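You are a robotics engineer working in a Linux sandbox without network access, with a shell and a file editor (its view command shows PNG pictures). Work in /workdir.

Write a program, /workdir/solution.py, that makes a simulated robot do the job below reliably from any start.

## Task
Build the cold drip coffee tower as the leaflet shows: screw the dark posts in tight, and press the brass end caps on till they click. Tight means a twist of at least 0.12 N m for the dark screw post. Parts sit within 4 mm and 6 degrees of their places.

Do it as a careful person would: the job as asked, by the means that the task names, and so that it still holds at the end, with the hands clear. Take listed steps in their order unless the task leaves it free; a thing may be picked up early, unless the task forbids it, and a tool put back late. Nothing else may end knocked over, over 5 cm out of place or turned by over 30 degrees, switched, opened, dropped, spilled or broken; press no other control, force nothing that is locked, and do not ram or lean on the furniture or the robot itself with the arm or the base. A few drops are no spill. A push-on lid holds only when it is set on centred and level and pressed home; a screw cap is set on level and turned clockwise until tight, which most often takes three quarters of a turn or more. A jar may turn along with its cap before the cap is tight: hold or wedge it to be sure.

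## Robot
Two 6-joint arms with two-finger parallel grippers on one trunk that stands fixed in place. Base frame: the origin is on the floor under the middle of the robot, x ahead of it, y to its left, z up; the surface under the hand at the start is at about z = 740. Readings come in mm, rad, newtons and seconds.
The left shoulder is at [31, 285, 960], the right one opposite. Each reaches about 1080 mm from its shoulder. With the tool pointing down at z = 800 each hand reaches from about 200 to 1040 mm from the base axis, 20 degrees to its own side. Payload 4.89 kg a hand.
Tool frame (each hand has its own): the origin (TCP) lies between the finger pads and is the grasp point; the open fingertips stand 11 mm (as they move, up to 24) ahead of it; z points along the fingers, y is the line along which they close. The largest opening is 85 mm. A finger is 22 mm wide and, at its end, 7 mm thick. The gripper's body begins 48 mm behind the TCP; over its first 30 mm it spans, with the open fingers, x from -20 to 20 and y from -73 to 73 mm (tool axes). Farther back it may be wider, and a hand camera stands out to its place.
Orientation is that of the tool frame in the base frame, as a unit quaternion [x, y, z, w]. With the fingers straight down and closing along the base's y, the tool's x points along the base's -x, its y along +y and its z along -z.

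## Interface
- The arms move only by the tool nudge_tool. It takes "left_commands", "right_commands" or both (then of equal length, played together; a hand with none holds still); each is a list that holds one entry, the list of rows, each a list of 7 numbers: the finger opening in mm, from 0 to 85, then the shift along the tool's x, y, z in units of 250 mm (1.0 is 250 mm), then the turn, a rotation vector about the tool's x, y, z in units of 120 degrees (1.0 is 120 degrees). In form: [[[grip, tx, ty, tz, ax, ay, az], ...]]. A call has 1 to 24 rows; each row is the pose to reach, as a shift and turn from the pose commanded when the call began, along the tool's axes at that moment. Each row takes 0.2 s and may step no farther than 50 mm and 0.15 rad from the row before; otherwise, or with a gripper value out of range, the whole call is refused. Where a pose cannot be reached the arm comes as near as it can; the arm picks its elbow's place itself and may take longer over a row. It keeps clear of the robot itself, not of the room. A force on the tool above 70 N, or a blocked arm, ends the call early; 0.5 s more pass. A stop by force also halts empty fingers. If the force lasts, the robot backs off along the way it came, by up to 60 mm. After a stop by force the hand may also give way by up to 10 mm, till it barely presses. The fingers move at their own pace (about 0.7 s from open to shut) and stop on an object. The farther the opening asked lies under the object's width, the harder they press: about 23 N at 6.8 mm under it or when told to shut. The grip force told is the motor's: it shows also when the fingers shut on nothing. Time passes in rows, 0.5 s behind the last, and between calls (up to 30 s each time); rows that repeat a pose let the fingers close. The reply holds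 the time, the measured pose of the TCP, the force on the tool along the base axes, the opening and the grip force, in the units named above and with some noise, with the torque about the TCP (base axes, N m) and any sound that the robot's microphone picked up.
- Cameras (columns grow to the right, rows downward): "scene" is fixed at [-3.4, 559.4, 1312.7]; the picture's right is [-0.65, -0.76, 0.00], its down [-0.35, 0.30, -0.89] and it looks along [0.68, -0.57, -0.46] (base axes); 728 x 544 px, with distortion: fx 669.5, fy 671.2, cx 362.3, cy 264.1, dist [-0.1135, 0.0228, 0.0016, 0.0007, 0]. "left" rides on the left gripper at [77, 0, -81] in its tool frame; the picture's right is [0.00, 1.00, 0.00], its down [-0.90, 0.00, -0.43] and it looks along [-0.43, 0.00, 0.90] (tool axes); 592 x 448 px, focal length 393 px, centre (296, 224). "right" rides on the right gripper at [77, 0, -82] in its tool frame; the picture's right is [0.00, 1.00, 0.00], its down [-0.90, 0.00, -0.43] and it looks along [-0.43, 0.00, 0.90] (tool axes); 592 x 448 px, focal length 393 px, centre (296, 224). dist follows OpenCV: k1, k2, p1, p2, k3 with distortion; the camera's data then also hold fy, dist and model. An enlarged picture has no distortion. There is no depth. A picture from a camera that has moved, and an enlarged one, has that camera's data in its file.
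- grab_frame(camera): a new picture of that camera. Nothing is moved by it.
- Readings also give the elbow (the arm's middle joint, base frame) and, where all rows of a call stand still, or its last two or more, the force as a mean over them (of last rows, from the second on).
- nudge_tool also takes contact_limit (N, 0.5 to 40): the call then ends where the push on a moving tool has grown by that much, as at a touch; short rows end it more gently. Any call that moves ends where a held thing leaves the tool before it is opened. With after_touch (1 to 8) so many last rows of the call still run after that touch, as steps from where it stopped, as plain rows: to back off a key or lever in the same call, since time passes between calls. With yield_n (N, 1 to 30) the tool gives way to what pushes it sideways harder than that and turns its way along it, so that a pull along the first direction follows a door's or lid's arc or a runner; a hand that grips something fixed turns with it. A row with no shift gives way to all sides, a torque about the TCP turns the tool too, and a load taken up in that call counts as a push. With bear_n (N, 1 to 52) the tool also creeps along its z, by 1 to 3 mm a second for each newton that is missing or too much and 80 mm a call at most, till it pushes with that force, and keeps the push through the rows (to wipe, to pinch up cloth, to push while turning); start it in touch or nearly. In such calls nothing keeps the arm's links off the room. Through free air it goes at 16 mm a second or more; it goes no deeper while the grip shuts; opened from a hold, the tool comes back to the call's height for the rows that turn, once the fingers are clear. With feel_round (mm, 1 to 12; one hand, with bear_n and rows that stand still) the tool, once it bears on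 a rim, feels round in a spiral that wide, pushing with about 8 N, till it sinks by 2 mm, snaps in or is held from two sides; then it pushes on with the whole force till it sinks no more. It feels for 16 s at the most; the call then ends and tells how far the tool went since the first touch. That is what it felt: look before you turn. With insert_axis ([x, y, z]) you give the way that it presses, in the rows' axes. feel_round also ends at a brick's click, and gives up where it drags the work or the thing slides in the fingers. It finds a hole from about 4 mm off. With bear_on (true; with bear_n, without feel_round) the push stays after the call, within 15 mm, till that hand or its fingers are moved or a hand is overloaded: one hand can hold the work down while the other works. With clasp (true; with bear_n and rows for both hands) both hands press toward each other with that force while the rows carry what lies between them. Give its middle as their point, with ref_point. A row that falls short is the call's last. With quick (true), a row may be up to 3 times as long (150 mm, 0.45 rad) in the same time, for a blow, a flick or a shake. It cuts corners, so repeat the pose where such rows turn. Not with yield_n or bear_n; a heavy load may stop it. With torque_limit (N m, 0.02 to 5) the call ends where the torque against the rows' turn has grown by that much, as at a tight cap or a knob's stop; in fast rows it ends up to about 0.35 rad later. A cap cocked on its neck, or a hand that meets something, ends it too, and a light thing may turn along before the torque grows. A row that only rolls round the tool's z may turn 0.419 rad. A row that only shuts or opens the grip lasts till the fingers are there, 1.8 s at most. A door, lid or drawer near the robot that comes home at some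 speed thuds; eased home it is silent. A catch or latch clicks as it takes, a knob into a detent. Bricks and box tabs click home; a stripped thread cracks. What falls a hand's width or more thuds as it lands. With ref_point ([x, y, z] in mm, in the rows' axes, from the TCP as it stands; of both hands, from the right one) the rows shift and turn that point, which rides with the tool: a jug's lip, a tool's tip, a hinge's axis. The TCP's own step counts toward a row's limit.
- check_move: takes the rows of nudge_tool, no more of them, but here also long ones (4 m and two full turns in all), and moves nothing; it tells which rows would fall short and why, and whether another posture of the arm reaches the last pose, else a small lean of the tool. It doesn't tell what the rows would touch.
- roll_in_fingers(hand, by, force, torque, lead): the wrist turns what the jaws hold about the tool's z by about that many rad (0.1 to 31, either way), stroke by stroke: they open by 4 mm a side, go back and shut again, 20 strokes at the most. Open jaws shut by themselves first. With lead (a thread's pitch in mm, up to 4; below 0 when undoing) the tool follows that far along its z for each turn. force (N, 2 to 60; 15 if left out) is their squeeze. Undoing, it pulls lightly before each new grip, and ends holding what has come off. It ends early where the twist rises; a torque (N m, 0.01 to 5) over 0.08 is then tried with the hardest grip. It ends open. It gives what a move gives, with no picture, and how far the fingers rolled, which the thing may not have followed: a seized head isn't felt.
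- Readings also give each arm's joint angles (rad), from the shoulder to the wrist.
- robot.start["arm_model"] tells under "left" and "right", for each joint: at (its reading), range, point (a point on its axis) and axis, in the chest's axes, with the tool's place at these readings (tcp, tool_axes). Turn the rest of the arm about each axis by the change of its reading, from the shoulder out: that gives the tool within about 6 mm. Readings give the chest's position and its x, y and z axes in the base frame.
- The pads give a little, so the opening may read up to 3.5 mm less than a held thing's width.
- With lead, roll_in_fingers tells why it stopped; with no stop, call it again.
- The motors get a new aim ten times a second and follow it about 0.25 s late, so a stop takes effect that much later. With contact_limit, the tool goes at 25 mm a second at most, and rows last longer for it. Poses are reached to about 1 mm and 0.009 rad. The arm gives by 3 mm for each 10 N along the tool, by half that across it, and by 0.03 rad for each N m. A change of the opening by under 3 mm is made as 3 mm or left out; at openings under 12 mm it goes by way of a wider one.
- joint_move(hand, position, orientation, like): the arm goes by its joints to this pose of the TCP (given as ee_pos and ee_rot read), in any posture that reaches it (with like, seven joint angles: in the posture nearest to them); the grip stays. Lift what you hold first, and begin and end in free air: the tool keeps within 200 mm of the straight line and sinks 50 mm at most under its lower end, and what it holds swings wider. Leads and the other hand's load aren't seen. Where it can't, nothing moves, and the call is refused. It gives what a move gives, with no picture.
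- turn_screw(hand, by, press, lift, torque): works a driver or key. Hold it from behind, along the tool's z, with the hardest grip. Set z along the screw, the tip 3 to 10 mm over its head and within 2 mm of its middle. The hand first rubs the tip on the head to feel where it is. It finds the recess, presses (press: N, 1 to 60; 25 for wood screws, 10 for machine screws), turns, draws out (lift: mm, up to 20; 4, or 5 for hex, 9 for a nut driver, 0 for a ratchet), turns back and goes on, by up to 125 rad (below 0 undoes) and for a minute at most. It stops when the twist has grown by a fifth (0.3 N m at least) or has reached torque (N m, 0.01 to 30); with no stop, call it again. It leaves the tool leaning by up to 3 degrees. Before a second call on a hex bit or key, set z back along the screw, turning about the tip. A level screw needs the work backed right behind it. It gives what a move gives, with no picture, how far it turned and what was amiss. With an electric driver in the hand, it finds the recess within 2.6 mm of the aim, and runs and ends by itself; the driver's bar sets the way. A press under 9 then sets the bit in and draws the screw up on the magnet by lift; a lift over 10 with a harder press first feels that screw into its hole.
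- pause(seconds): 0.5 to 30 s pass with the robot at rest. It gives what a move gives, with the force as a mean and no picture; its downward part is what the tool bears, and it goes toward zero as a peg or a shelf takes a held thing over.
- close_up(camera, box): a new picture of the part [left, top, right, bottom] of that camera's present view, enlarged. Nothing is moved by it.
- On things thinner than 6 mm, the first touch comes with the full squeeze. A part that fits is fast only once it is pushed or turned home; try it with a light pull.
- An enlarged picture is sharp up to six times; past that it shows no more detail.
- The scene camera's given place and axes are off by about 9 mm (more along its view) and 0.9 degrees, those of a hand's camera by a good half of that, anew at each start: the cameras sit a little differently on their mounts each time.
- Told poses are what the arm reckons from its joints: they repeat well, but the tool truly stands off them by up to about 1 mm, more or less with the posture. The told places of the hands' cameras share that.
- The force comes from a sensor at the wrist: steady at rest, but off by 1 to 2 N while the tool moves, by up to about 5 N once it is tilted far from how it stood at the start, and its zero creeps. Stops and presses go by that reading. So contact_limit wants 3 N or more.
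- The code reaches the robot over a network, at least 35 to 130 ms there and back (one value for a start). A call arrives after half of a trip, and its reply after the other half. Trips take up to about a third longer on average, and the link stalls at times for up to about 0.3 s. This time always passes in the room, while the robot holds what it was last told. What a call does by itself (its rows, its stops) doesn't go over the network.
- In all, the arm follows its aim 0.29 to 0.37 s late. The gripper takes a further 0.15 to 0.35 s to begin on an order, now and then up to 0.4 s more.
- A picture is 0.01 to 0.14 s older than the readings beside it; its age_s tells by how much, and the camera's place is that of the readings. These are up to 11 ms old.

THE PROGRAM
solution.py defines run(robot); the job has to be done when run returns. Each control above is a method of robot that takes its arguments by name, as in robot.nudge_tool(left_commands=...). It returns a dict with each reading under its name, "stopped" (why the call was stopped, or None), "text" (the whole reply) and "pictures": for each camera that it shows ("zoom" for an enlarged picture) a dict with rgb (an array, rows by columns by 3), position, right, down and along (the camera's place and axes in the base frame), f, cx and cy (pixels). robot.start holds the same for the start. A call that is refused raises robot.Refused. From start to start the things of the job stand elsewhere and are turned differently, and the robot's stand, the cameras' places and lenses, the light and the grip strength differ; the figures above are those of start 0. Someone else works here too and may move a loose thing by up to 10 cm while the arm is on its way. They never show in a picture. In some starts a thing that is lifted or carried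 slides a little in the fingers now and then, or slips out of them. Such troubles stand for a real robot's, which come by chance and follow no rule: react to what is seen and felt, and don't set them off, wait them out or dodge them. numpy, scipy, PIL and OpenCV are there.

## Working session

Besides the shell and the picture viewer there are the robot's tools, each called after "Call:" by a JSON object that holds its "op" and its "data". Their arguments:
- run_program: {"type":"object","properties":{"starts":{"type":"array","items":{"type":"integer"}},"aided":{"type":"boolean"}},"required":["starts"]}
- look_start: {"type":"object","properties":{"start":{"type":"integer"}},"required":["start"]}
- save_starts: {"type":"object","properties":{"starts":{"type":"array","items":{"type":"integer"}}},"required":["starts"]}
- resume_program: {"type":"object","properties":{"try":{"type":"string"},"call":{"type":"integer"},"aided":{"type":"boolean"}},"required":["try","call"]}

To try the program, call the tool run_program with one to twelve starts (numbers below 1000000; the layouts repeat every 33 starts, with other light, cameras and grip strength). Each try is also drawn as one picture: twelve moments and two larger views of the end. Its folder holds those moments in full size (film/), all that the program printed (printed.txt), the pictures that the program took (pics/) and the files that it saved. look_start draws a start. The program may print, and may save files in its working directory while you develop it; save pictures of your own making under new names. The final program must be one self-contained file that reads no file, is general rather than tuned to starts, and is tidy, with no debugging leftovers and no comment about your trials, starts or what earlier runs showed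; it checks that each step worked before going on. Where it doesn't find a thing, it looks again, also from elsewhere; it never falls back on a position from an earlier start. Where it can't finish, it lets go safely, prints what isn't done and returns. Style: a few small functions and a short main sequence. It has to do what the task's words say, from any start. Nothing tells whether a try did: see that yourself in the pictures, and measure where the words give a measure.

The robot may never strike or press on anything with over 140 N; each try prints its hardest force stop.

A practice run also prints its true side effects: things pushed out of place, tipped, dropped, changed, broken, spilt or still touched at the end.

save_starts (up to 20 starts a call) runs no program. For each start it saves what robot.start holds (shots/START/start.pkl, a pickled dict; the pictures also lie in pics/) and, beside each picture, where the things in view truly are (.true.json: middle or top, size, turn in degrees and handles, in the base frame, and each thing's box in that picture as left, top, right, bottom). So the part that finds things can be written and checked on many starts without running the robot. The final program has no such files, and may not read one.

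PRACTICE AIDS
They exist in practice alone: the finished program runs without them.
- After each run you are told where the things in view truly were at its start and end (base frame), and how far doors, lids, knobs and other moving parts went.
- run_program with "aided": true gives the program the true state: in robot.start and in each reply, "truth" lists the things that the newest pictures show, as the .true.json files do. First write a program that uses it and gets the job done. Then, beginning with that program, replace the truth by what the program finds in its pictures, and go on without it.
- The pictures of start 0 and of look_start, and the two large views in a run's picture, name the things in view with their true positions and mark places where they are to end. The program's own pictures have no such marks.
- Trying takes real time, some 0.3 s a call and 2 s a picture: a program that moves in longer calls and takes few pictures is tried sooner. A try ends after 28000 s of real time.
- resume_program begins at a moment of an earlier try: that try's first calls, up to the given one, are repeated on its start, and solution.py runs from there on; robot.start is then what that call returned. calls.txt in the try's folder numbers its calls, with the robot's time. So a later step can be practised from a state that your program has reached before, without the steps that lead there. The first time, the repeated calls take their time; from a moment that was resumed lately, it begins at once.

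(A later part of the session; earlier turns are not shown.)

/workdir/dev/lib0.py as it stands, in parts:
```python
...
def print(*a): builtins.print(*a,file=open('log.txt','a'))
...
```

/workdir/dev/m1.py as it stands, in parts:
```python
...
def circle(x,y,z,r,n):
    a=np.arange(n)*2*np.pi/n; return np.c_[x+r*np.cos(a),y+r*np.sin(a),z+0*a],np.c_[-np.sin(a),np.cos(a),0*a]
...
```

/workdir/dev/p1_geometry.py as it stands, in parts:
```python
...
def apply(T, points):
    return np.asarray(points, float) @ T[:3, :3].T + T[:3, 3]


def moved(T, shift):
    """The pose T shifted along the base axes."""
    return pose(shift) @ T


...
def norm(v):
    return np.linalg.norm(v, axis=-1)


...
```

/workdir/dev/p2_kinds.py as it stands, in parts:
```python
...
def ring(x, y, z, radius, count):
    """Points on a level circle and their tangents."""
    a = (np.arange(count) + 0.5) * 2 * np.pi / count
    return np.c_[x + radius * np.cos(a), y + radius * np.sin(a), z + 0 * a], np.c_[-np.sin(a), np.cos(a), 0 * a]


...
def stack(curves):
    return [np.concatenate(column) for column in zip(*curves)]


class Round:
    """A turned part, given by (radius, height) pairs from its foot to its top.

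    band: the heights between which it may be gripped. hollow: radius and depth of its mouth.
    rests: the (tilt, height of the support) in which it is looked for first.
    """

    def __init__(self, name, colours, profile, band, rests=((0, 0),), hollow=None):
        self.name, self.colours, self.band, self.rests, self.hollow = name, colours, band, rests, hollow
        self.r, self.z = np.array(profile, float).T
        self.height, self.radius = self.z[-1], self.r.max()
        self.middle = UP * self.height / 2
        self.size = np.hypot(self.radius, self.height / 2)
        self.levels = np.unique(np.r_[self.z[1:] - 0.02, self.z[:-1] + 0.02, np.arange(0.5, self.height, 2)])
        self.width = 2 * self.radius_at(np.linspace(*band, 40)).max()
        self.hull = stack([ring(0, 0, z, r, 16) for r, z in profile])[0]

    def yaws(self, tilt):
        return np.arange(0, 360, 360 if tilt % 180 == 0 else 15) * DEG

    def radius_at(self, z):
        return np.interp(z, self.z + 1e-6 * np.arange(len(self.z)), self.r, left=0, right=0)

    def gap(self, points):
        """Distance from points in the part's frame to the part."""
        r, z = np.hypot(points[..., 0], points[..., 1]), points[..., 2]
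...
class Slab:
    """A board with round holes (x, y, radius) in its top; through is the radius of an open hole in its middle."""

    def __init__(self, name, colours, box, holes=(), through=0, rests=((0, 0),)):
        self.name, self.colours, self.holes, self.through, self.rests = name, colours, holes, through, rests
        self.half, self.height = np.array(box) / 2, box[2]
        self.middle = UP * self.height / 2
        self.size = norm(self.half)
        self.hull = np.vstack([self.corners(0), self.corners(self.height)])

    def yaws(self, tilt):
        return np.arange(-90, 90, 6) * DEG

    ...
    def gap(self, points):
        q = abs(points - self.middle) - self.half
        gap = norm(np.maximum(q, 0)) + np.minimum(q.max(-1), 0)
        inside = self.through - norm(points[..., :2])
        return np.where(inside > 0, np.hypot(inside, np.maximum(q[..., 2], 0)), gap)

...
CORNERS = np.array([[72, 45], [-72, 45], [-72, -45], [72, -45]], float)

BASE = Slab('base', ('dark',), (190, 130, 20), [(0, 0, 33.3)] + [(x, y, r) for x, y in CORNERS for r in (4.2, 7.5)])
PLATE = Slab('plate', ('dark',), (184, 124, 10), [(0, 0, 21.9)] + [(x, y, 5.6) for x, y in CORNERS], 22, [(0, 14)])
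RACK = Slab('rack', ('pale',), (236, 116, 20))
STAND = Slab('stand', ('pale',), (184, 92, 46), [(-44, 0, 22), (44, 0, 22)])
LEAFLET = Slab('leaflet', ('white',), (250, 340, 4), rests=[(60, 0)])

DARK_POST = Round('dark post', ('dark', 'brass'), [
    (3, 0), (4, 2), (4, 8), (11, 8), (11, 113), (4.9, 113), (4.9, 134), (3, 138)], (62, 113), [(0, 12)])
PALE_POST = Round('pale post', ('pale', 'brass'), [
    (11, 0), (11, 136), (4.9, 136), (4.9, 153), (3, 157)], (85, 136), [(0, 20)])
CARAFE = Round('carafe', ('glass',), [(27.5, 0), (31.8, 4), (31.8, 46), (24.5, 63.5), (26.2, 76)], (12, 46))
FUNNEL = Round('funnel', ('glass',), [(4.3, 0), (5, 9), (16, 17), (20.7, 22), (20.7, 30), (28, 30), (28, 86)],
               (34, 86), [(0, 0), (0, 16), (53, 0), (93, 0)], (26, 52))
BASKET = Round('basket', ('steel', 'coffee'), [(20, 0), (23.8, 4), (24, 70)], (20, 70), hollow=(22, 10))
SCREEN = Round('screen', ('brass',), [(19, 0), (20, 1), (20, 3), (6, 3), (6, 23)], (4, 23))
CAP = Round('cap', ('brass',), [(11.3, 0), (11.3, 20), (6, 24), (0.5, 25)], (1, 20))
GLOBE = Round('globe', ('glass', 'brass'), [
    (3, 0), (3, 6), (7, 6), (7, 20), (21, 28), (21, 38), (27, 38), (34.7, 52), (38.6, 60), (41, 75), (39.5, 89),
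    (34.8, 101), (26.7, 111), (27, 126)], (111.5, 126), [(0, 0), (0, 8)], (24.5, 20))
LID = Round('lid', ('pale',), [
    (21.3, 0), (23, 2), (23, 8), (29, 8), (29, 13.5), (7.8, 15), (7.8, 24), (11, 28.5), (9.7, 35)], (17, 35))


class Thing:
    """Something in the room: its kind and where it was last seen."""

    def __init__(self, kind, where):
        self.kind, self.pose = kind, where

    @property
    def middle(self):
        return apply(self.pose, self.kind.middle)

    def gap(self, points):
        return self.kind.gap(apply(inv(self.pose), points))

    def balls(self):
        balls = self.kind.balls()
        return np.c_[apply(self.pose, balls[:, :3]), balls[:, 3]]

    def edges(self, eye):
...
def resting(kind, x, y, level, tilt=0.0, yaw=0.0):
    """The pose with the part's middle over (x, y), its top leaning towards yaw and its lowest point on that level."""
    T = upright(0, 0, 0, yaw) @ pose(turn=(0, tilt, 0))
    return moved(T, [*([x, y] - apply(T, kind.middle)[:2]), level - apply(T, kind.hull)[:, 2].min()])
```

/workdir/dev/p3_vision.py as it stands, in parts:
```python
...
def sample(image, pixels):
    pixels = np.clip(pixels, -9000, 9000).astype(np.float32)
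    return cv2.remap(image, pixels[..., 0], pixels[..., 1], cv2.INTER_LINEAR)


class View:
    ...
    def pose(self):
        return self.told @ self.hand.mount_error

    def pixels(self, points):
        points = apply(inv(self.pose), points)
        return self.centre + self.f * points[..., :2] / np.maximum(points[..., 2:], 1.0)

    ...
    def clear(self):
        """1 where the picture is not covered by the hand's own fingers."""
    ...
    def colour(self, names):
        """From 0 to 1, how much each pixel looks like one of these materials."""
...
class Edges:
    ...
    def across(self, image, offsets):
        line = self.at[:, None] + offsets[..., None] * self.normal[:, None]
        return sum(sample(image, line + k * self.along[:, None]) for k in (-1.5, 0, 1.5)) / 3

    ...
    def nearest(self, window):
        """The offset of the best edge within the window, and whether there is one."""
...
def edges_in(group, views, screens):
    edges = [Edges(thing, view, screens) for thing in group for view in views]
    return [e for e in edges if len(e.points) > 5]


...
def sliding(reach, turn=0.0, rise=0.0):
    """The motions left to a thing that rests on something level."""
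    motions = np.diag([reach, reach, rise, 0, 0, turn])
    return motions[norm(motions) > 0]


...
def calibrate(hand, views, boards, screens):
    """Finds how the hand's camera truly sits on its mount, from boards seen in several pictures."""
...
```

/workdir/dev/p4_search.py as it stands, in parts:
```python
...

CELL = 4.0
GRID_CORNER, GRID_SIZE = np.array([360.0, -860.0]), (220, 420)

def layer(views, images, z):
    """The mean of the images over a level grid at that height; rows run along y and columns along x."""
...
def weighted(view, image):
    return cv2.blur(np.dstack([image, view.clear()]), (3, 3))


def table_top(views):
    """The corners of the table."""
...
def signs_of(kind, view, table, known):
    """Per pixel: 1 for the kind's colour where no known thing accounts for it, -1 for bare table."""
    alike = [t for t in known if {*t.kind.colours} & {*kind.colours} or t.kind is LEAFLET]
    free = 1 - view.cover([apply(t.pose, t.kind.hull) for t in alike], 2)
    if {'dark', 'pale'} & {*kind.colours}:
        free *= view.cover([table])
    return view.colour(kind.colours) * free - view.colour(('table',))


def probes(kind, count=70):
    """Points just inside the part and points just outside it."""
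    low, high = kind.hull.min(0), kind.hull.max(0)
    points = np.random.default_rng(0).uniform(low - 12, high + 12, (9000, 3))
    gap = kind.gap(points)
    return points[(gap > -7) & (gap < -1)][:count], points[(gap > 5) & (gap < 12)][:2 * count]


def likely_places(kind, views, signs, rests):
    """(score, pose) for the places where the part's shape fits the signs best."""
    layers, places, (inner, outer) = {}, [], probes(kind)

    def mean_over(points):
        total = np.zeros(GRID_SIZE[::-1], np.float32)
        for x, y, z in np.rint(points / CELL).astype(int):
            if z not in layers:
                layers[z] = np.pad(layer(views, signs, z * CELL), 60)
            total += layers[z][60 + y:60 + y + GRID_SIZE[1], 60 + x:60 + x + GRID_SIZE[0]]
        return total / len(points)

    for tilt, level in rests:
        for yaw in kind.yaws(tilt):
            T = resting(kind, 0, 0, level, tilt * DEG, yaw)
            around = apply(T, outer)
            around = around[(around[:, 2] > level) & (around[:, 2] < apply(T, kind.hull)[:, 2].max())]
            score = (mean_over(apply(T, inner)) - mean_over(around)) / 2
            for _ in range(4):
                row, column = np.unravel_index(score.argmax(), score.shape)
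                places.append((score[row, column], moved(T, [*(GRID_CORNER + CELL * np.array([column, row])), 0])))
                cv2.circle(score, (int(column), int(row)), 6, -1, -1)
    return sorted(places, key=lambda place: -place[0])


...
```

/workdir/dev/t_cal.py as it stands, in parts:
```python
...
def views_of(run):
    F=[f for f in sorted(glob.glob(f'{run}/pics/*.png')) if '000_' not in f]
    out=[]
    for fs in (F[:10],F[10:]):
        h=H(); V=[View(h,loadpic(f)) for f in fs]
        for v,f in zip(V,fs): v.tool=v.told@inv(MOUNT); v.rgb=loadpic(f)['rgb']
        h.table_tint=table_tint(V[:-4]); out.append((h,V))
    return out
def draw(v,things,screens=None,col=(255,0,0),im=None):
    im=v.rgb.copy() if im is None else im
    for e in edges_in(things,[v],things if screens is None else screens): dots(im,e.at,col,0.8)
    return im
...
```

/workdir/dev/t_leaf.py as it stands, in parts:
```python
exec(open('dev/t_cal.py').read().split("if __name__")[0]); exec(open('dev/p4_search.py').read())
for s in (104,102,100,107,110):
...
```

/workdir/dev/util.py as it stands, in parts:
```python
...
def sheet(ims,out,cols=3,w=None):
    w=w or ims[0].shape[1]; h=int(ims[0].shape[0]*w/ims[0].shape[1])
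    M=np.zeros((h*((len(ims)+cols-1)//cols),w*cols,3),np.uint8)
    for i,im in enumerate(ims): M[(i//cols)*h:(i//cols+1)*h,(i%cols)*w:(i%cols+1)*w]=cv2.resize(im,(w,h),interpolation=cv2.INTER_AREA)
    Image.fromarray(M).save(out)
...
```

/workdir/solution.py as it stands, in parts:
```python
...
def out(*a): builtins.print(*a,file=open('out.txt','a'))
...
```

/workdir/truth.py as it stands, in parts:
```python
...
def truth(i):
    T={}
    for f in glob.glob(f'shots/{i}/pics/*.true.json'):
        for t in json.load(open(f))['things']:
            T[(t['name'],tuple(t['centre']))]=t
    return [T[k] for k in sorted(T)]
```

View /workdir/pics/m.png

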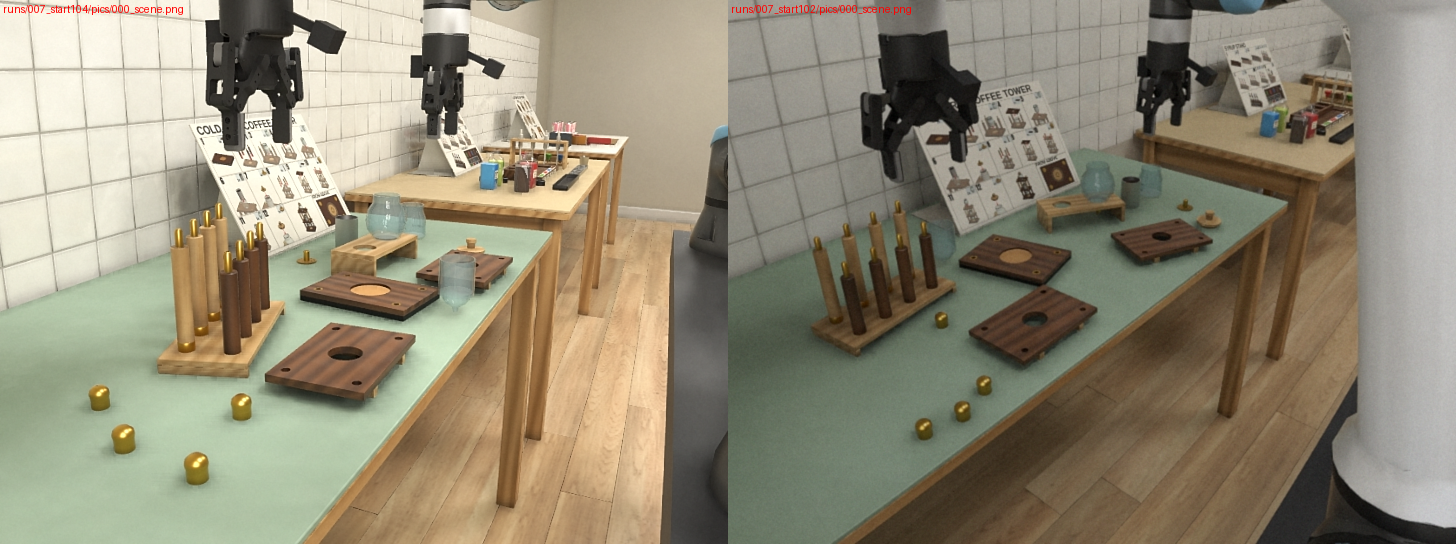

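```bash
cd /workdir; python - <<'EOF'
s=open('dev/p2_kinds.py').read()
a=s.index('class Round:'); b=s.index('    def yaws(self, tilt):')
s=s[:a]+'''class Round:
    """A turned part, given by (radius, height) pairs from its foot to its top.

    bands: the heights between which it may be gripped. hollow: radius and depth of its mouth.
    tilts: the angles in degrees at which it comes to rest when it has fallen over.
    """

    def __init__(self, name, colours, profile, bands, tilts, hollow=None):
        self.name, self.colours, self.bands, self.hollow = name, colours, bands, hollow
        self.rests, self.tilts = [(0, TABLE)], [0, *tilts]
        self.r, self.z = np.array(profile, float).T
        self.height = self.z[-1]
        self.middle = UP * self.height / 2
        self.size = np.hypot(self.r.max(), self.height / 2)
        self.levels = np.unique(np.r_[self.z[1:] - 0.02, self.z[:-1] + 0.02, np.arange(0.5, self.height, 2)])
        self.hull = stack([ring(0, 0, z, r, 16) for r, z in profile])[0]

'''+s[b:]
s=s.replace('''    def __init__(self, name, colours, box, holes=(), through=0, rests=((0, 0),)):
        self.name, self.colours, self.holes, self.through, self.rests = name, colours, holes, through, rests
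''','''    def __init__(self, name, colours, box, holes=(), through=0, rest=(0, TABLE)):
        self.name, self.colours, self.holes, self.through = name, colours, holes, through
        self.rests, self.tilts = [rest], [rest[0]]
''')
s=s.replace("return np.arange(-90, 90, 6) * DEG","return np.arange(-90, 90, 6) * DEG if abs(tilt) < 45 else [0.0]")
a=s.index('BASE = Slab'); b=s.index('class Thing:')
s=s[:a]+'''BASE = Slab('base', ('dark',), (190, 130, 20), [(0, 0, 33.3)] + [(x, y, r) for x, y in CORNERS for r in (4.2, 7.5)])
PLATE = Slab('plate', ('dark',), (184, 124, 10), [(0, 0, 21.9)] + [(x, y, 5.6) for x, y in CORNERS], 22, (0, TABLE + 14))
BATTEN = Slab('batten', ('pale',), (16, 130, 14))
RACK = Slab('rack', ('pale', 'dark'), (236, 116, 20))
STAND = Slab('stand', ('pale',), (184, 92, 46), [(-44, 0, 22), (44, 0, 22)])
LEAFLET = Slab('leaflet', ('white',), (290, 300, 4), rest=(-61, TABLE))

DARK_POST = Round('dark post', ('dark', 'brass'), [
    (3, 0), (4, 2), (4, 8), (11, 8), (11, 113), (4.9, 113), (4.9, 134), (3, 138)], [(50, 113)], [90])
PALE_POST = Round('pale post', ('pale', 'brass'), [
    (11, 0), (11, 136), (4.9, 136), (4.9, 153), (3, 157)], [(70, 136)], [90])
CARAFE = Round('carafe', ('glass',), [
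    (27.5, 0), (31.8, 4), (31.8, 46), (24.5, 63.5), (26.2, 76)], [(4, 47)], [90, 101, 180])
FUNNEL = Round('funnel', ('glass',), [
    (4.3, 0), (5, 9), (16, 17), (20.7, 22), (20.7, 30), (28, 30), (28, 86)], [(30, 86)], [53, 92, 180], (26, 52))
BASKET = Round('basket', ('steel', 'coffee'), [(20, 0), (23.8, 4), (24, 70)], [(4, 70)], [90, 180], (22, 10))
SCREEN = Round('screen', ('brass',), [(19, 0), (20, 1), (20, 3), (6, 3), (6, 23)], [(3, 23), (0, 3)], [125, 180])
CAP = Round('cap', ('brass',), [(11.3, 0), (11.3, 20), (6, 24), (0.5, 25)], [(0, 21)], [90, 146, 180])
GLOBE = Round('globe', ('glass', 'brass'), [
    (3, 0), (3, 6), (7, 6), (7, 20), (21, 28), (21, 38), (27, 38), (34.7, 52), (38.6, 60), (41, 75), (39.5, 89),
    (34.8, 101), (26.7, 111), (27, 126)], [(110, 126)], [59, 85, 109, 180], (24.5, 20))
LID = Round('lid', ('pale',), [
    (21.3, 0), (23, 2), (23, 8), (29, 8), (29, 13.5), (7.8, 15), (7.8, 24), (11, 28.5), (9.7, 35)],
    [(24, 35), (8, 14)], [137, 180])

# What is on the table, in the order in which it is looked for.
BOARDS = [PLATE, PLATE, BASE]
KIT = BOARDS + [LEAFLET, RACK] + 4 * [DARK_POST, PALE_POST] + [STAND, CARAFE, GLOBE, FUNNEL, BASKET, LID, SCREEN] + 4 * [CAP]

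# The places on a holder where a part may stand, in the holder's frame.
PEGS = [(x, y) for x in (-84, -28, 28, 84) for y in (-30, 30)]
PERCHES = {
    (DARK_POST, RACK): [(x, y, 12) for x, y in PEGS], (PALE_POST, RACK): [(x, y, 20) for x, y in PEGS],
    (GLOBE, STAND): [(-44, 0, 8), (44, 0, 8)], (FUNNEL, STAND): [(-44, 0, 16), (44, 0, 16)],
    (FUNNEL, BASE): [(0, 0, 16)],
}

# The leaflet's steps: the part, where it goes on the base, and the height of its foot above the base's.
MIDDLE = [(0, 0)]
STEPS = [
    (DARK_POST, CORNERS, 12), (CARAFE, MIDDLE, 16), (PLATE, MIDDLE, 125), (FUNNEL, MIDDLE, 105),
    (BASKET, MIDDLE, 139), (SCREEN, MIDDLE, 199), (PALE_POST, CORNERS, 135), (PLATE, MIDDLE, 271),
    (CAP, CORNERS, 281), (GLOBE, MIDDLE, 243), (LID, MIDDLE, 361),
]


'''+s[b:]
open('dev/p2_kinds.py','w').write(s)

s=open('dev/p4_search.py').read()
s=s.replace("if {'dark', 'pale'} & {*kind.colours}:","if {'dark', 'pale', 'white'} & {*kind.colours}:")
s=s.replace("def probes(kind, count=70):","def probes(kind):").replace("    gap = kind.gap(points)\n","    gap, count = kind.gap(points), int(40 + kind.size / 2)\n")
a=s.index('def likely_places'); 
s=s[:a]+'''def likely_places(kind, views, signs, rests, count=6):
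    """The poses at which the part's shape fits the signs best; rests are pairs of tilt and height of the support."""
    layers, places, (inner, outer), pad = {}, [], probes(kind), 60

    def mean_over(points):
        total = np.zeros(GRID_SIZE[::-1], np.float32)
        for x, y, z in np.rint(points / CELL).astype(int):
            if z not in layers:
                layers[z] = np.pad(layer(views, signs, z * CELL), pad)
            total += layers[z][pad + y:pad + y + GRID_SIZE[1], pad + x:pad + x + GRID_SIZE[0]]
        return total / len(points)

    for tilt, level in rests:
        for yaw in kind.yaws(tilt):
            T = resting(kind, 0, 0, level, tilt * DEG, yaw)
            around = apply(T, outer)
            around = around[(around[:, 2] > level) & (around[:, 2] < apply(T, kind.hull)[:, 2].max())]
            score = mean_over(apply(T, inner)) - mean_over(around)
            for _ in range(4):
                row, column = np.unravel_index(score.argmax(), score.shape)
                places.append((score[row, column], moved(T, [*(GRID_CORNER + CELL * np.array([column, row])), 0])))
                cv2.circle(score, (int(column), int(row)), 6, -9, -1)
    best = []
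    for _, T in sorted(places, key=lambda place: -place[0]):
        if len(best) < count and all(norm(apply(T, kind.hull) - apply(other, kind.hull)).max() > 15 for other in best):
            best.append(T)
    return best


def facing(thing, views, count=6):
    """The views that show the thing best."""
    def off_centre(view):
        at = view.pixels(thing.middle)
        return norm(at - view.centre + [0, 40]) + 300 * (1 - sample(view.clear(), at[None, None])[0, 0])
    return sorted(views, key=off_centre)[:count]


def leeway(thing, reach):
    """The small motions by which a resting thing may differ from a guess."""
    if isinstance(thing.kind, Slab):
        return sliding(reach, 10 * DEG, 1.0)
    if abs(thing.pose[2, 2]) > 0.99:
        return sliding(reach, 0, 1.0)
    return np.vstack([sliding(reach, 12 * DEG, 3.0), [0, 0, 0, *thing.pose[:3, 1] * 6 * DEG]])


def match(thing, views, screens):
    """How well the pictures show the thing just there: about 0.7 if clearly, under 0.2 if not at all."""
    scores = [np.zeros(20)]
    for e in edges_in([thing], views, screens):
        miss, found = e.nearest(2)
        sharp, depth = found & (abs(miss) < 1.2), 1 + 2 * norm(e.gradient)[:, None]
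        inside = e.across(e.view.colour(e.colours), -depth) - e.across(e.view.colour(('table',)), -depth)
        outside = e.across(e.view.colour(e.colours), depth)
        scores.append(0.6 * sharp + 0.4 * np.where(e.outline, (inside - outside)[:, 0], sharp))
    return np.concatenate(scores).mean()


def perches(kind, things):
    return [t.pose @ pose(place) for t in things for place in PERCHES.get((kind, t.kind), ())]


def guesses(kind, views, table, known, hints):
    """Lists of poses at which one more part of that kind may be, the likeliest list first."""
    yield hints + perches(kind, known)
    signs = [weighted(v, signs_of(kind, v, table, known)) for v in views]
    yield likely_places(kind, views, signs, kind.rests)
    yield likely_places(kind, views, signs, [(tilt, TABLE) for tilt in kind.tilts], 14)
    tops = {round(t.pose[2, 3] + t.kind.height) for t in known if t.kind in (BASE, PLATE, RACK, STAND)}
    yield likely_places(kind, views, signs, [(tilt, top) for tilt in kind.tilts for top in tops], 14)


def find(kind, views, table, known, hints=()):
    """One more part of that kind than those known, or None if the pictures show none."""
    best, best_score = None, SEEN
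    for poses in guesses(kind, views, table, known, list(hints)):
        for thing in (Thing(kind, T) for T in poses):
            if all(norm(thing.middle - other.middle) > 18 for other in known):
                near = facing(thing, views)
                fit([thing], near, known, leeway(thing, 8))
                score = match(thing, near, known)
                best, best_score = (thing, score) if score > best_score else (best, best_score)
                thing.score = score
        if best_score > SURE:
            break
    return best
'''
s=s.replace("CELL = 4.0\n","SEEN, SURE = 0.25, 0.4\nCELL = 4.0\n")
open('dev/p4_search.py','w').write(s)
EOF
cat > dev/t_find.py <<'EOF'
exec(open('dev/t_cal.py').read().split("if __name__")[0]); exec(open('dev/p4_search.py').read())
NAMES={'base':'tower base','plate':'tower plate','dark post':'dark screw','pale post':'pale long','cap':'end cap','lid':'lid','globe':'water globe'}
def cmp(t,T):
    c=[x for x in T if NAMES.get(t.kind.name,t.kind.name) in x['name']]
    if not c or t.kind in (CAP,DARK_POST): return ''
    d=min((t.middle-x['centre'] for x in c),key=norm)
    return '' if norm(d)<3.5 else '!%.0f'%norm(d)
if __name__=='__main__':
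  for s in map(int,sys.argv[1:]):
    T=truth(s%33); HV=views_of(f'runs/007_start{s}'); V=HV[0][1][:6]+HV[1][1][:4]
    t0=time.time(); table=table_top(V); known=[]; out=[]
    def add(kind):
        t=find(kind,V,table,known)
        if t: known.append(t)
        else: out.append('MISSING '+kind.name)
    for k in BOARDS: add(k)
    for h,W in HV: calibrate(h,W,known,known)
    table=table_top(V)
    for k in KIT[3:]: add(k)
    print(s,'%.0fs'%(time.time()-t0),out,' '.join('%s%d%s'%(t.kind.name[:3],100*t.score,cmp(t,T)) for t in known),flush=True)
    sheet([draw(v,known) for v in V],f'pics/f{s}.png',4,480)
EOF
export OMP_NUM_THREADS=1; python dev/t_find.py 100 101 102 103 104 105 > /tmp/a & python dev/t_find.py 106 107 108 109 110 111 >/tmp/b; wait; cat /tmp/a /tmp/b
```

```text
100 18s [] pla73 pla68 bas58 lea31 rac69 dar71 pal69 dar69 pal67 dar65 pal72 dar64 pal72 sta70 car66 glo48 fun59 bas40 lid82 scr88 cap53 cap49 cap49 cap49
101 19s [] pla69 pla54 bas57 lea39 rac73 dar71 pal74 dar66 pal73 dar64 pal69 dar59 pal69 sta65 car64 glo54 fun61 bas54 lid81 scr85 cap65 cap56 cap55 cap49
102 15s ['MISSING leaflet'] pla48 pla47 bas47 rac69 dar67 pal74 dar67 pal72 dar65 pal71 dar60 pal75 sta66 car77 glo46 fun65 bas51 lid77 scr88 cap59 cap58 cap53 cap47
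103 17s [] pla79 pla54 bas55 lea43 rac72 dar71 pal74 dar70 pal71 dar66 pal70 dar65 pal71 sta75 car59 glo52 fun64 bas56 lid85 scr86 cap58 cap54 cap51 cap49
104 15s [] pla50 pla44 bas50 lea32 rac71 dar77 pal70 dar72 pal70 dar70 pal66 dar68 pal67 sta71 car65 glo46 fun58 bas49 lid81 scr85 cap54 cap54 cap51 cap47
105 15s ['MISSING leaflet'] pla83 pla67 bas52 rac76 dar73 pal77 dar72 pal76 dar71 pal75 dar67 pal73 sta73 car71 glo45 fun64 bas50 lid81 scr83 cap48 cap45 cap40 cap40
106 20s [] pla84!5 pla79 bas59 lea43 rac67 dar69 pal76 dar69 pal72 dar67 pal73 dar64 pal72 sta75 car66 glo53 fun66 bas52 lid79 scr85 cap51 cap51 cap50 cap45
107 20s ['MISSING leaflet'] pla82 pla47 bas54 rac70 dar73 pal73 dar72 pal76 dar69 pal74 dar65 pal72 sta73 car78 glo47 fun62 bas52 lid83 scr83 cap57 cap52 cap49 cap45
108 17s ['MISSING leaflet'] pla88 pla64 bas69 rac75 dar72 pal75 dar72 pal74 dar69 pal74 dar64 pal71 sta66 car71 glo59 fun64 bas47 lid83 scr86 cap56 cap52 cap51 cap48
109 22s [] pla94 pla81 bas86 lea26 rac67 dar69 pal71 dar65 pal69 dar61 pal69 dar58 pal63 sta70 car78 glo51 fun31!4 bas54 lid84 scr86 cap57 cap54 cap54 cap52
110 15s ['MISSING leaflet'] pla65 pla54!4 bas42 rac65 dar71 pal73 dar70 pal74 dar67 pal71 dar64 pal77 sta70 car66 glo49 fun57 bas42 lid84 scr79 cap56 cap54 cap48 cap46
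111 20s ['MISSING screen'] pla77 pla59 bas42 lea28 rac62 dar71 pal73 dar68 pal69 dar64 pal68 dar62 pal69 sta70 car77 glo53 fun63 bas53 lid82 cap54 cap52 cap52 cap51
```

```bash
cd /workdir; python - <<'EOF'
from PIL import Image
a=Image.open('pics/f111.png'); b=Image.open('pics/f109.png')
M=Image.new('RGB',(1920,1452)); M.paste(a.crop((0,0,1920,726)),(0,0)); M.paste(b.crop((0,0,1920,726)),(0,726)); M.save('pics/m.png')
EOF
```

```text
(no output)
```

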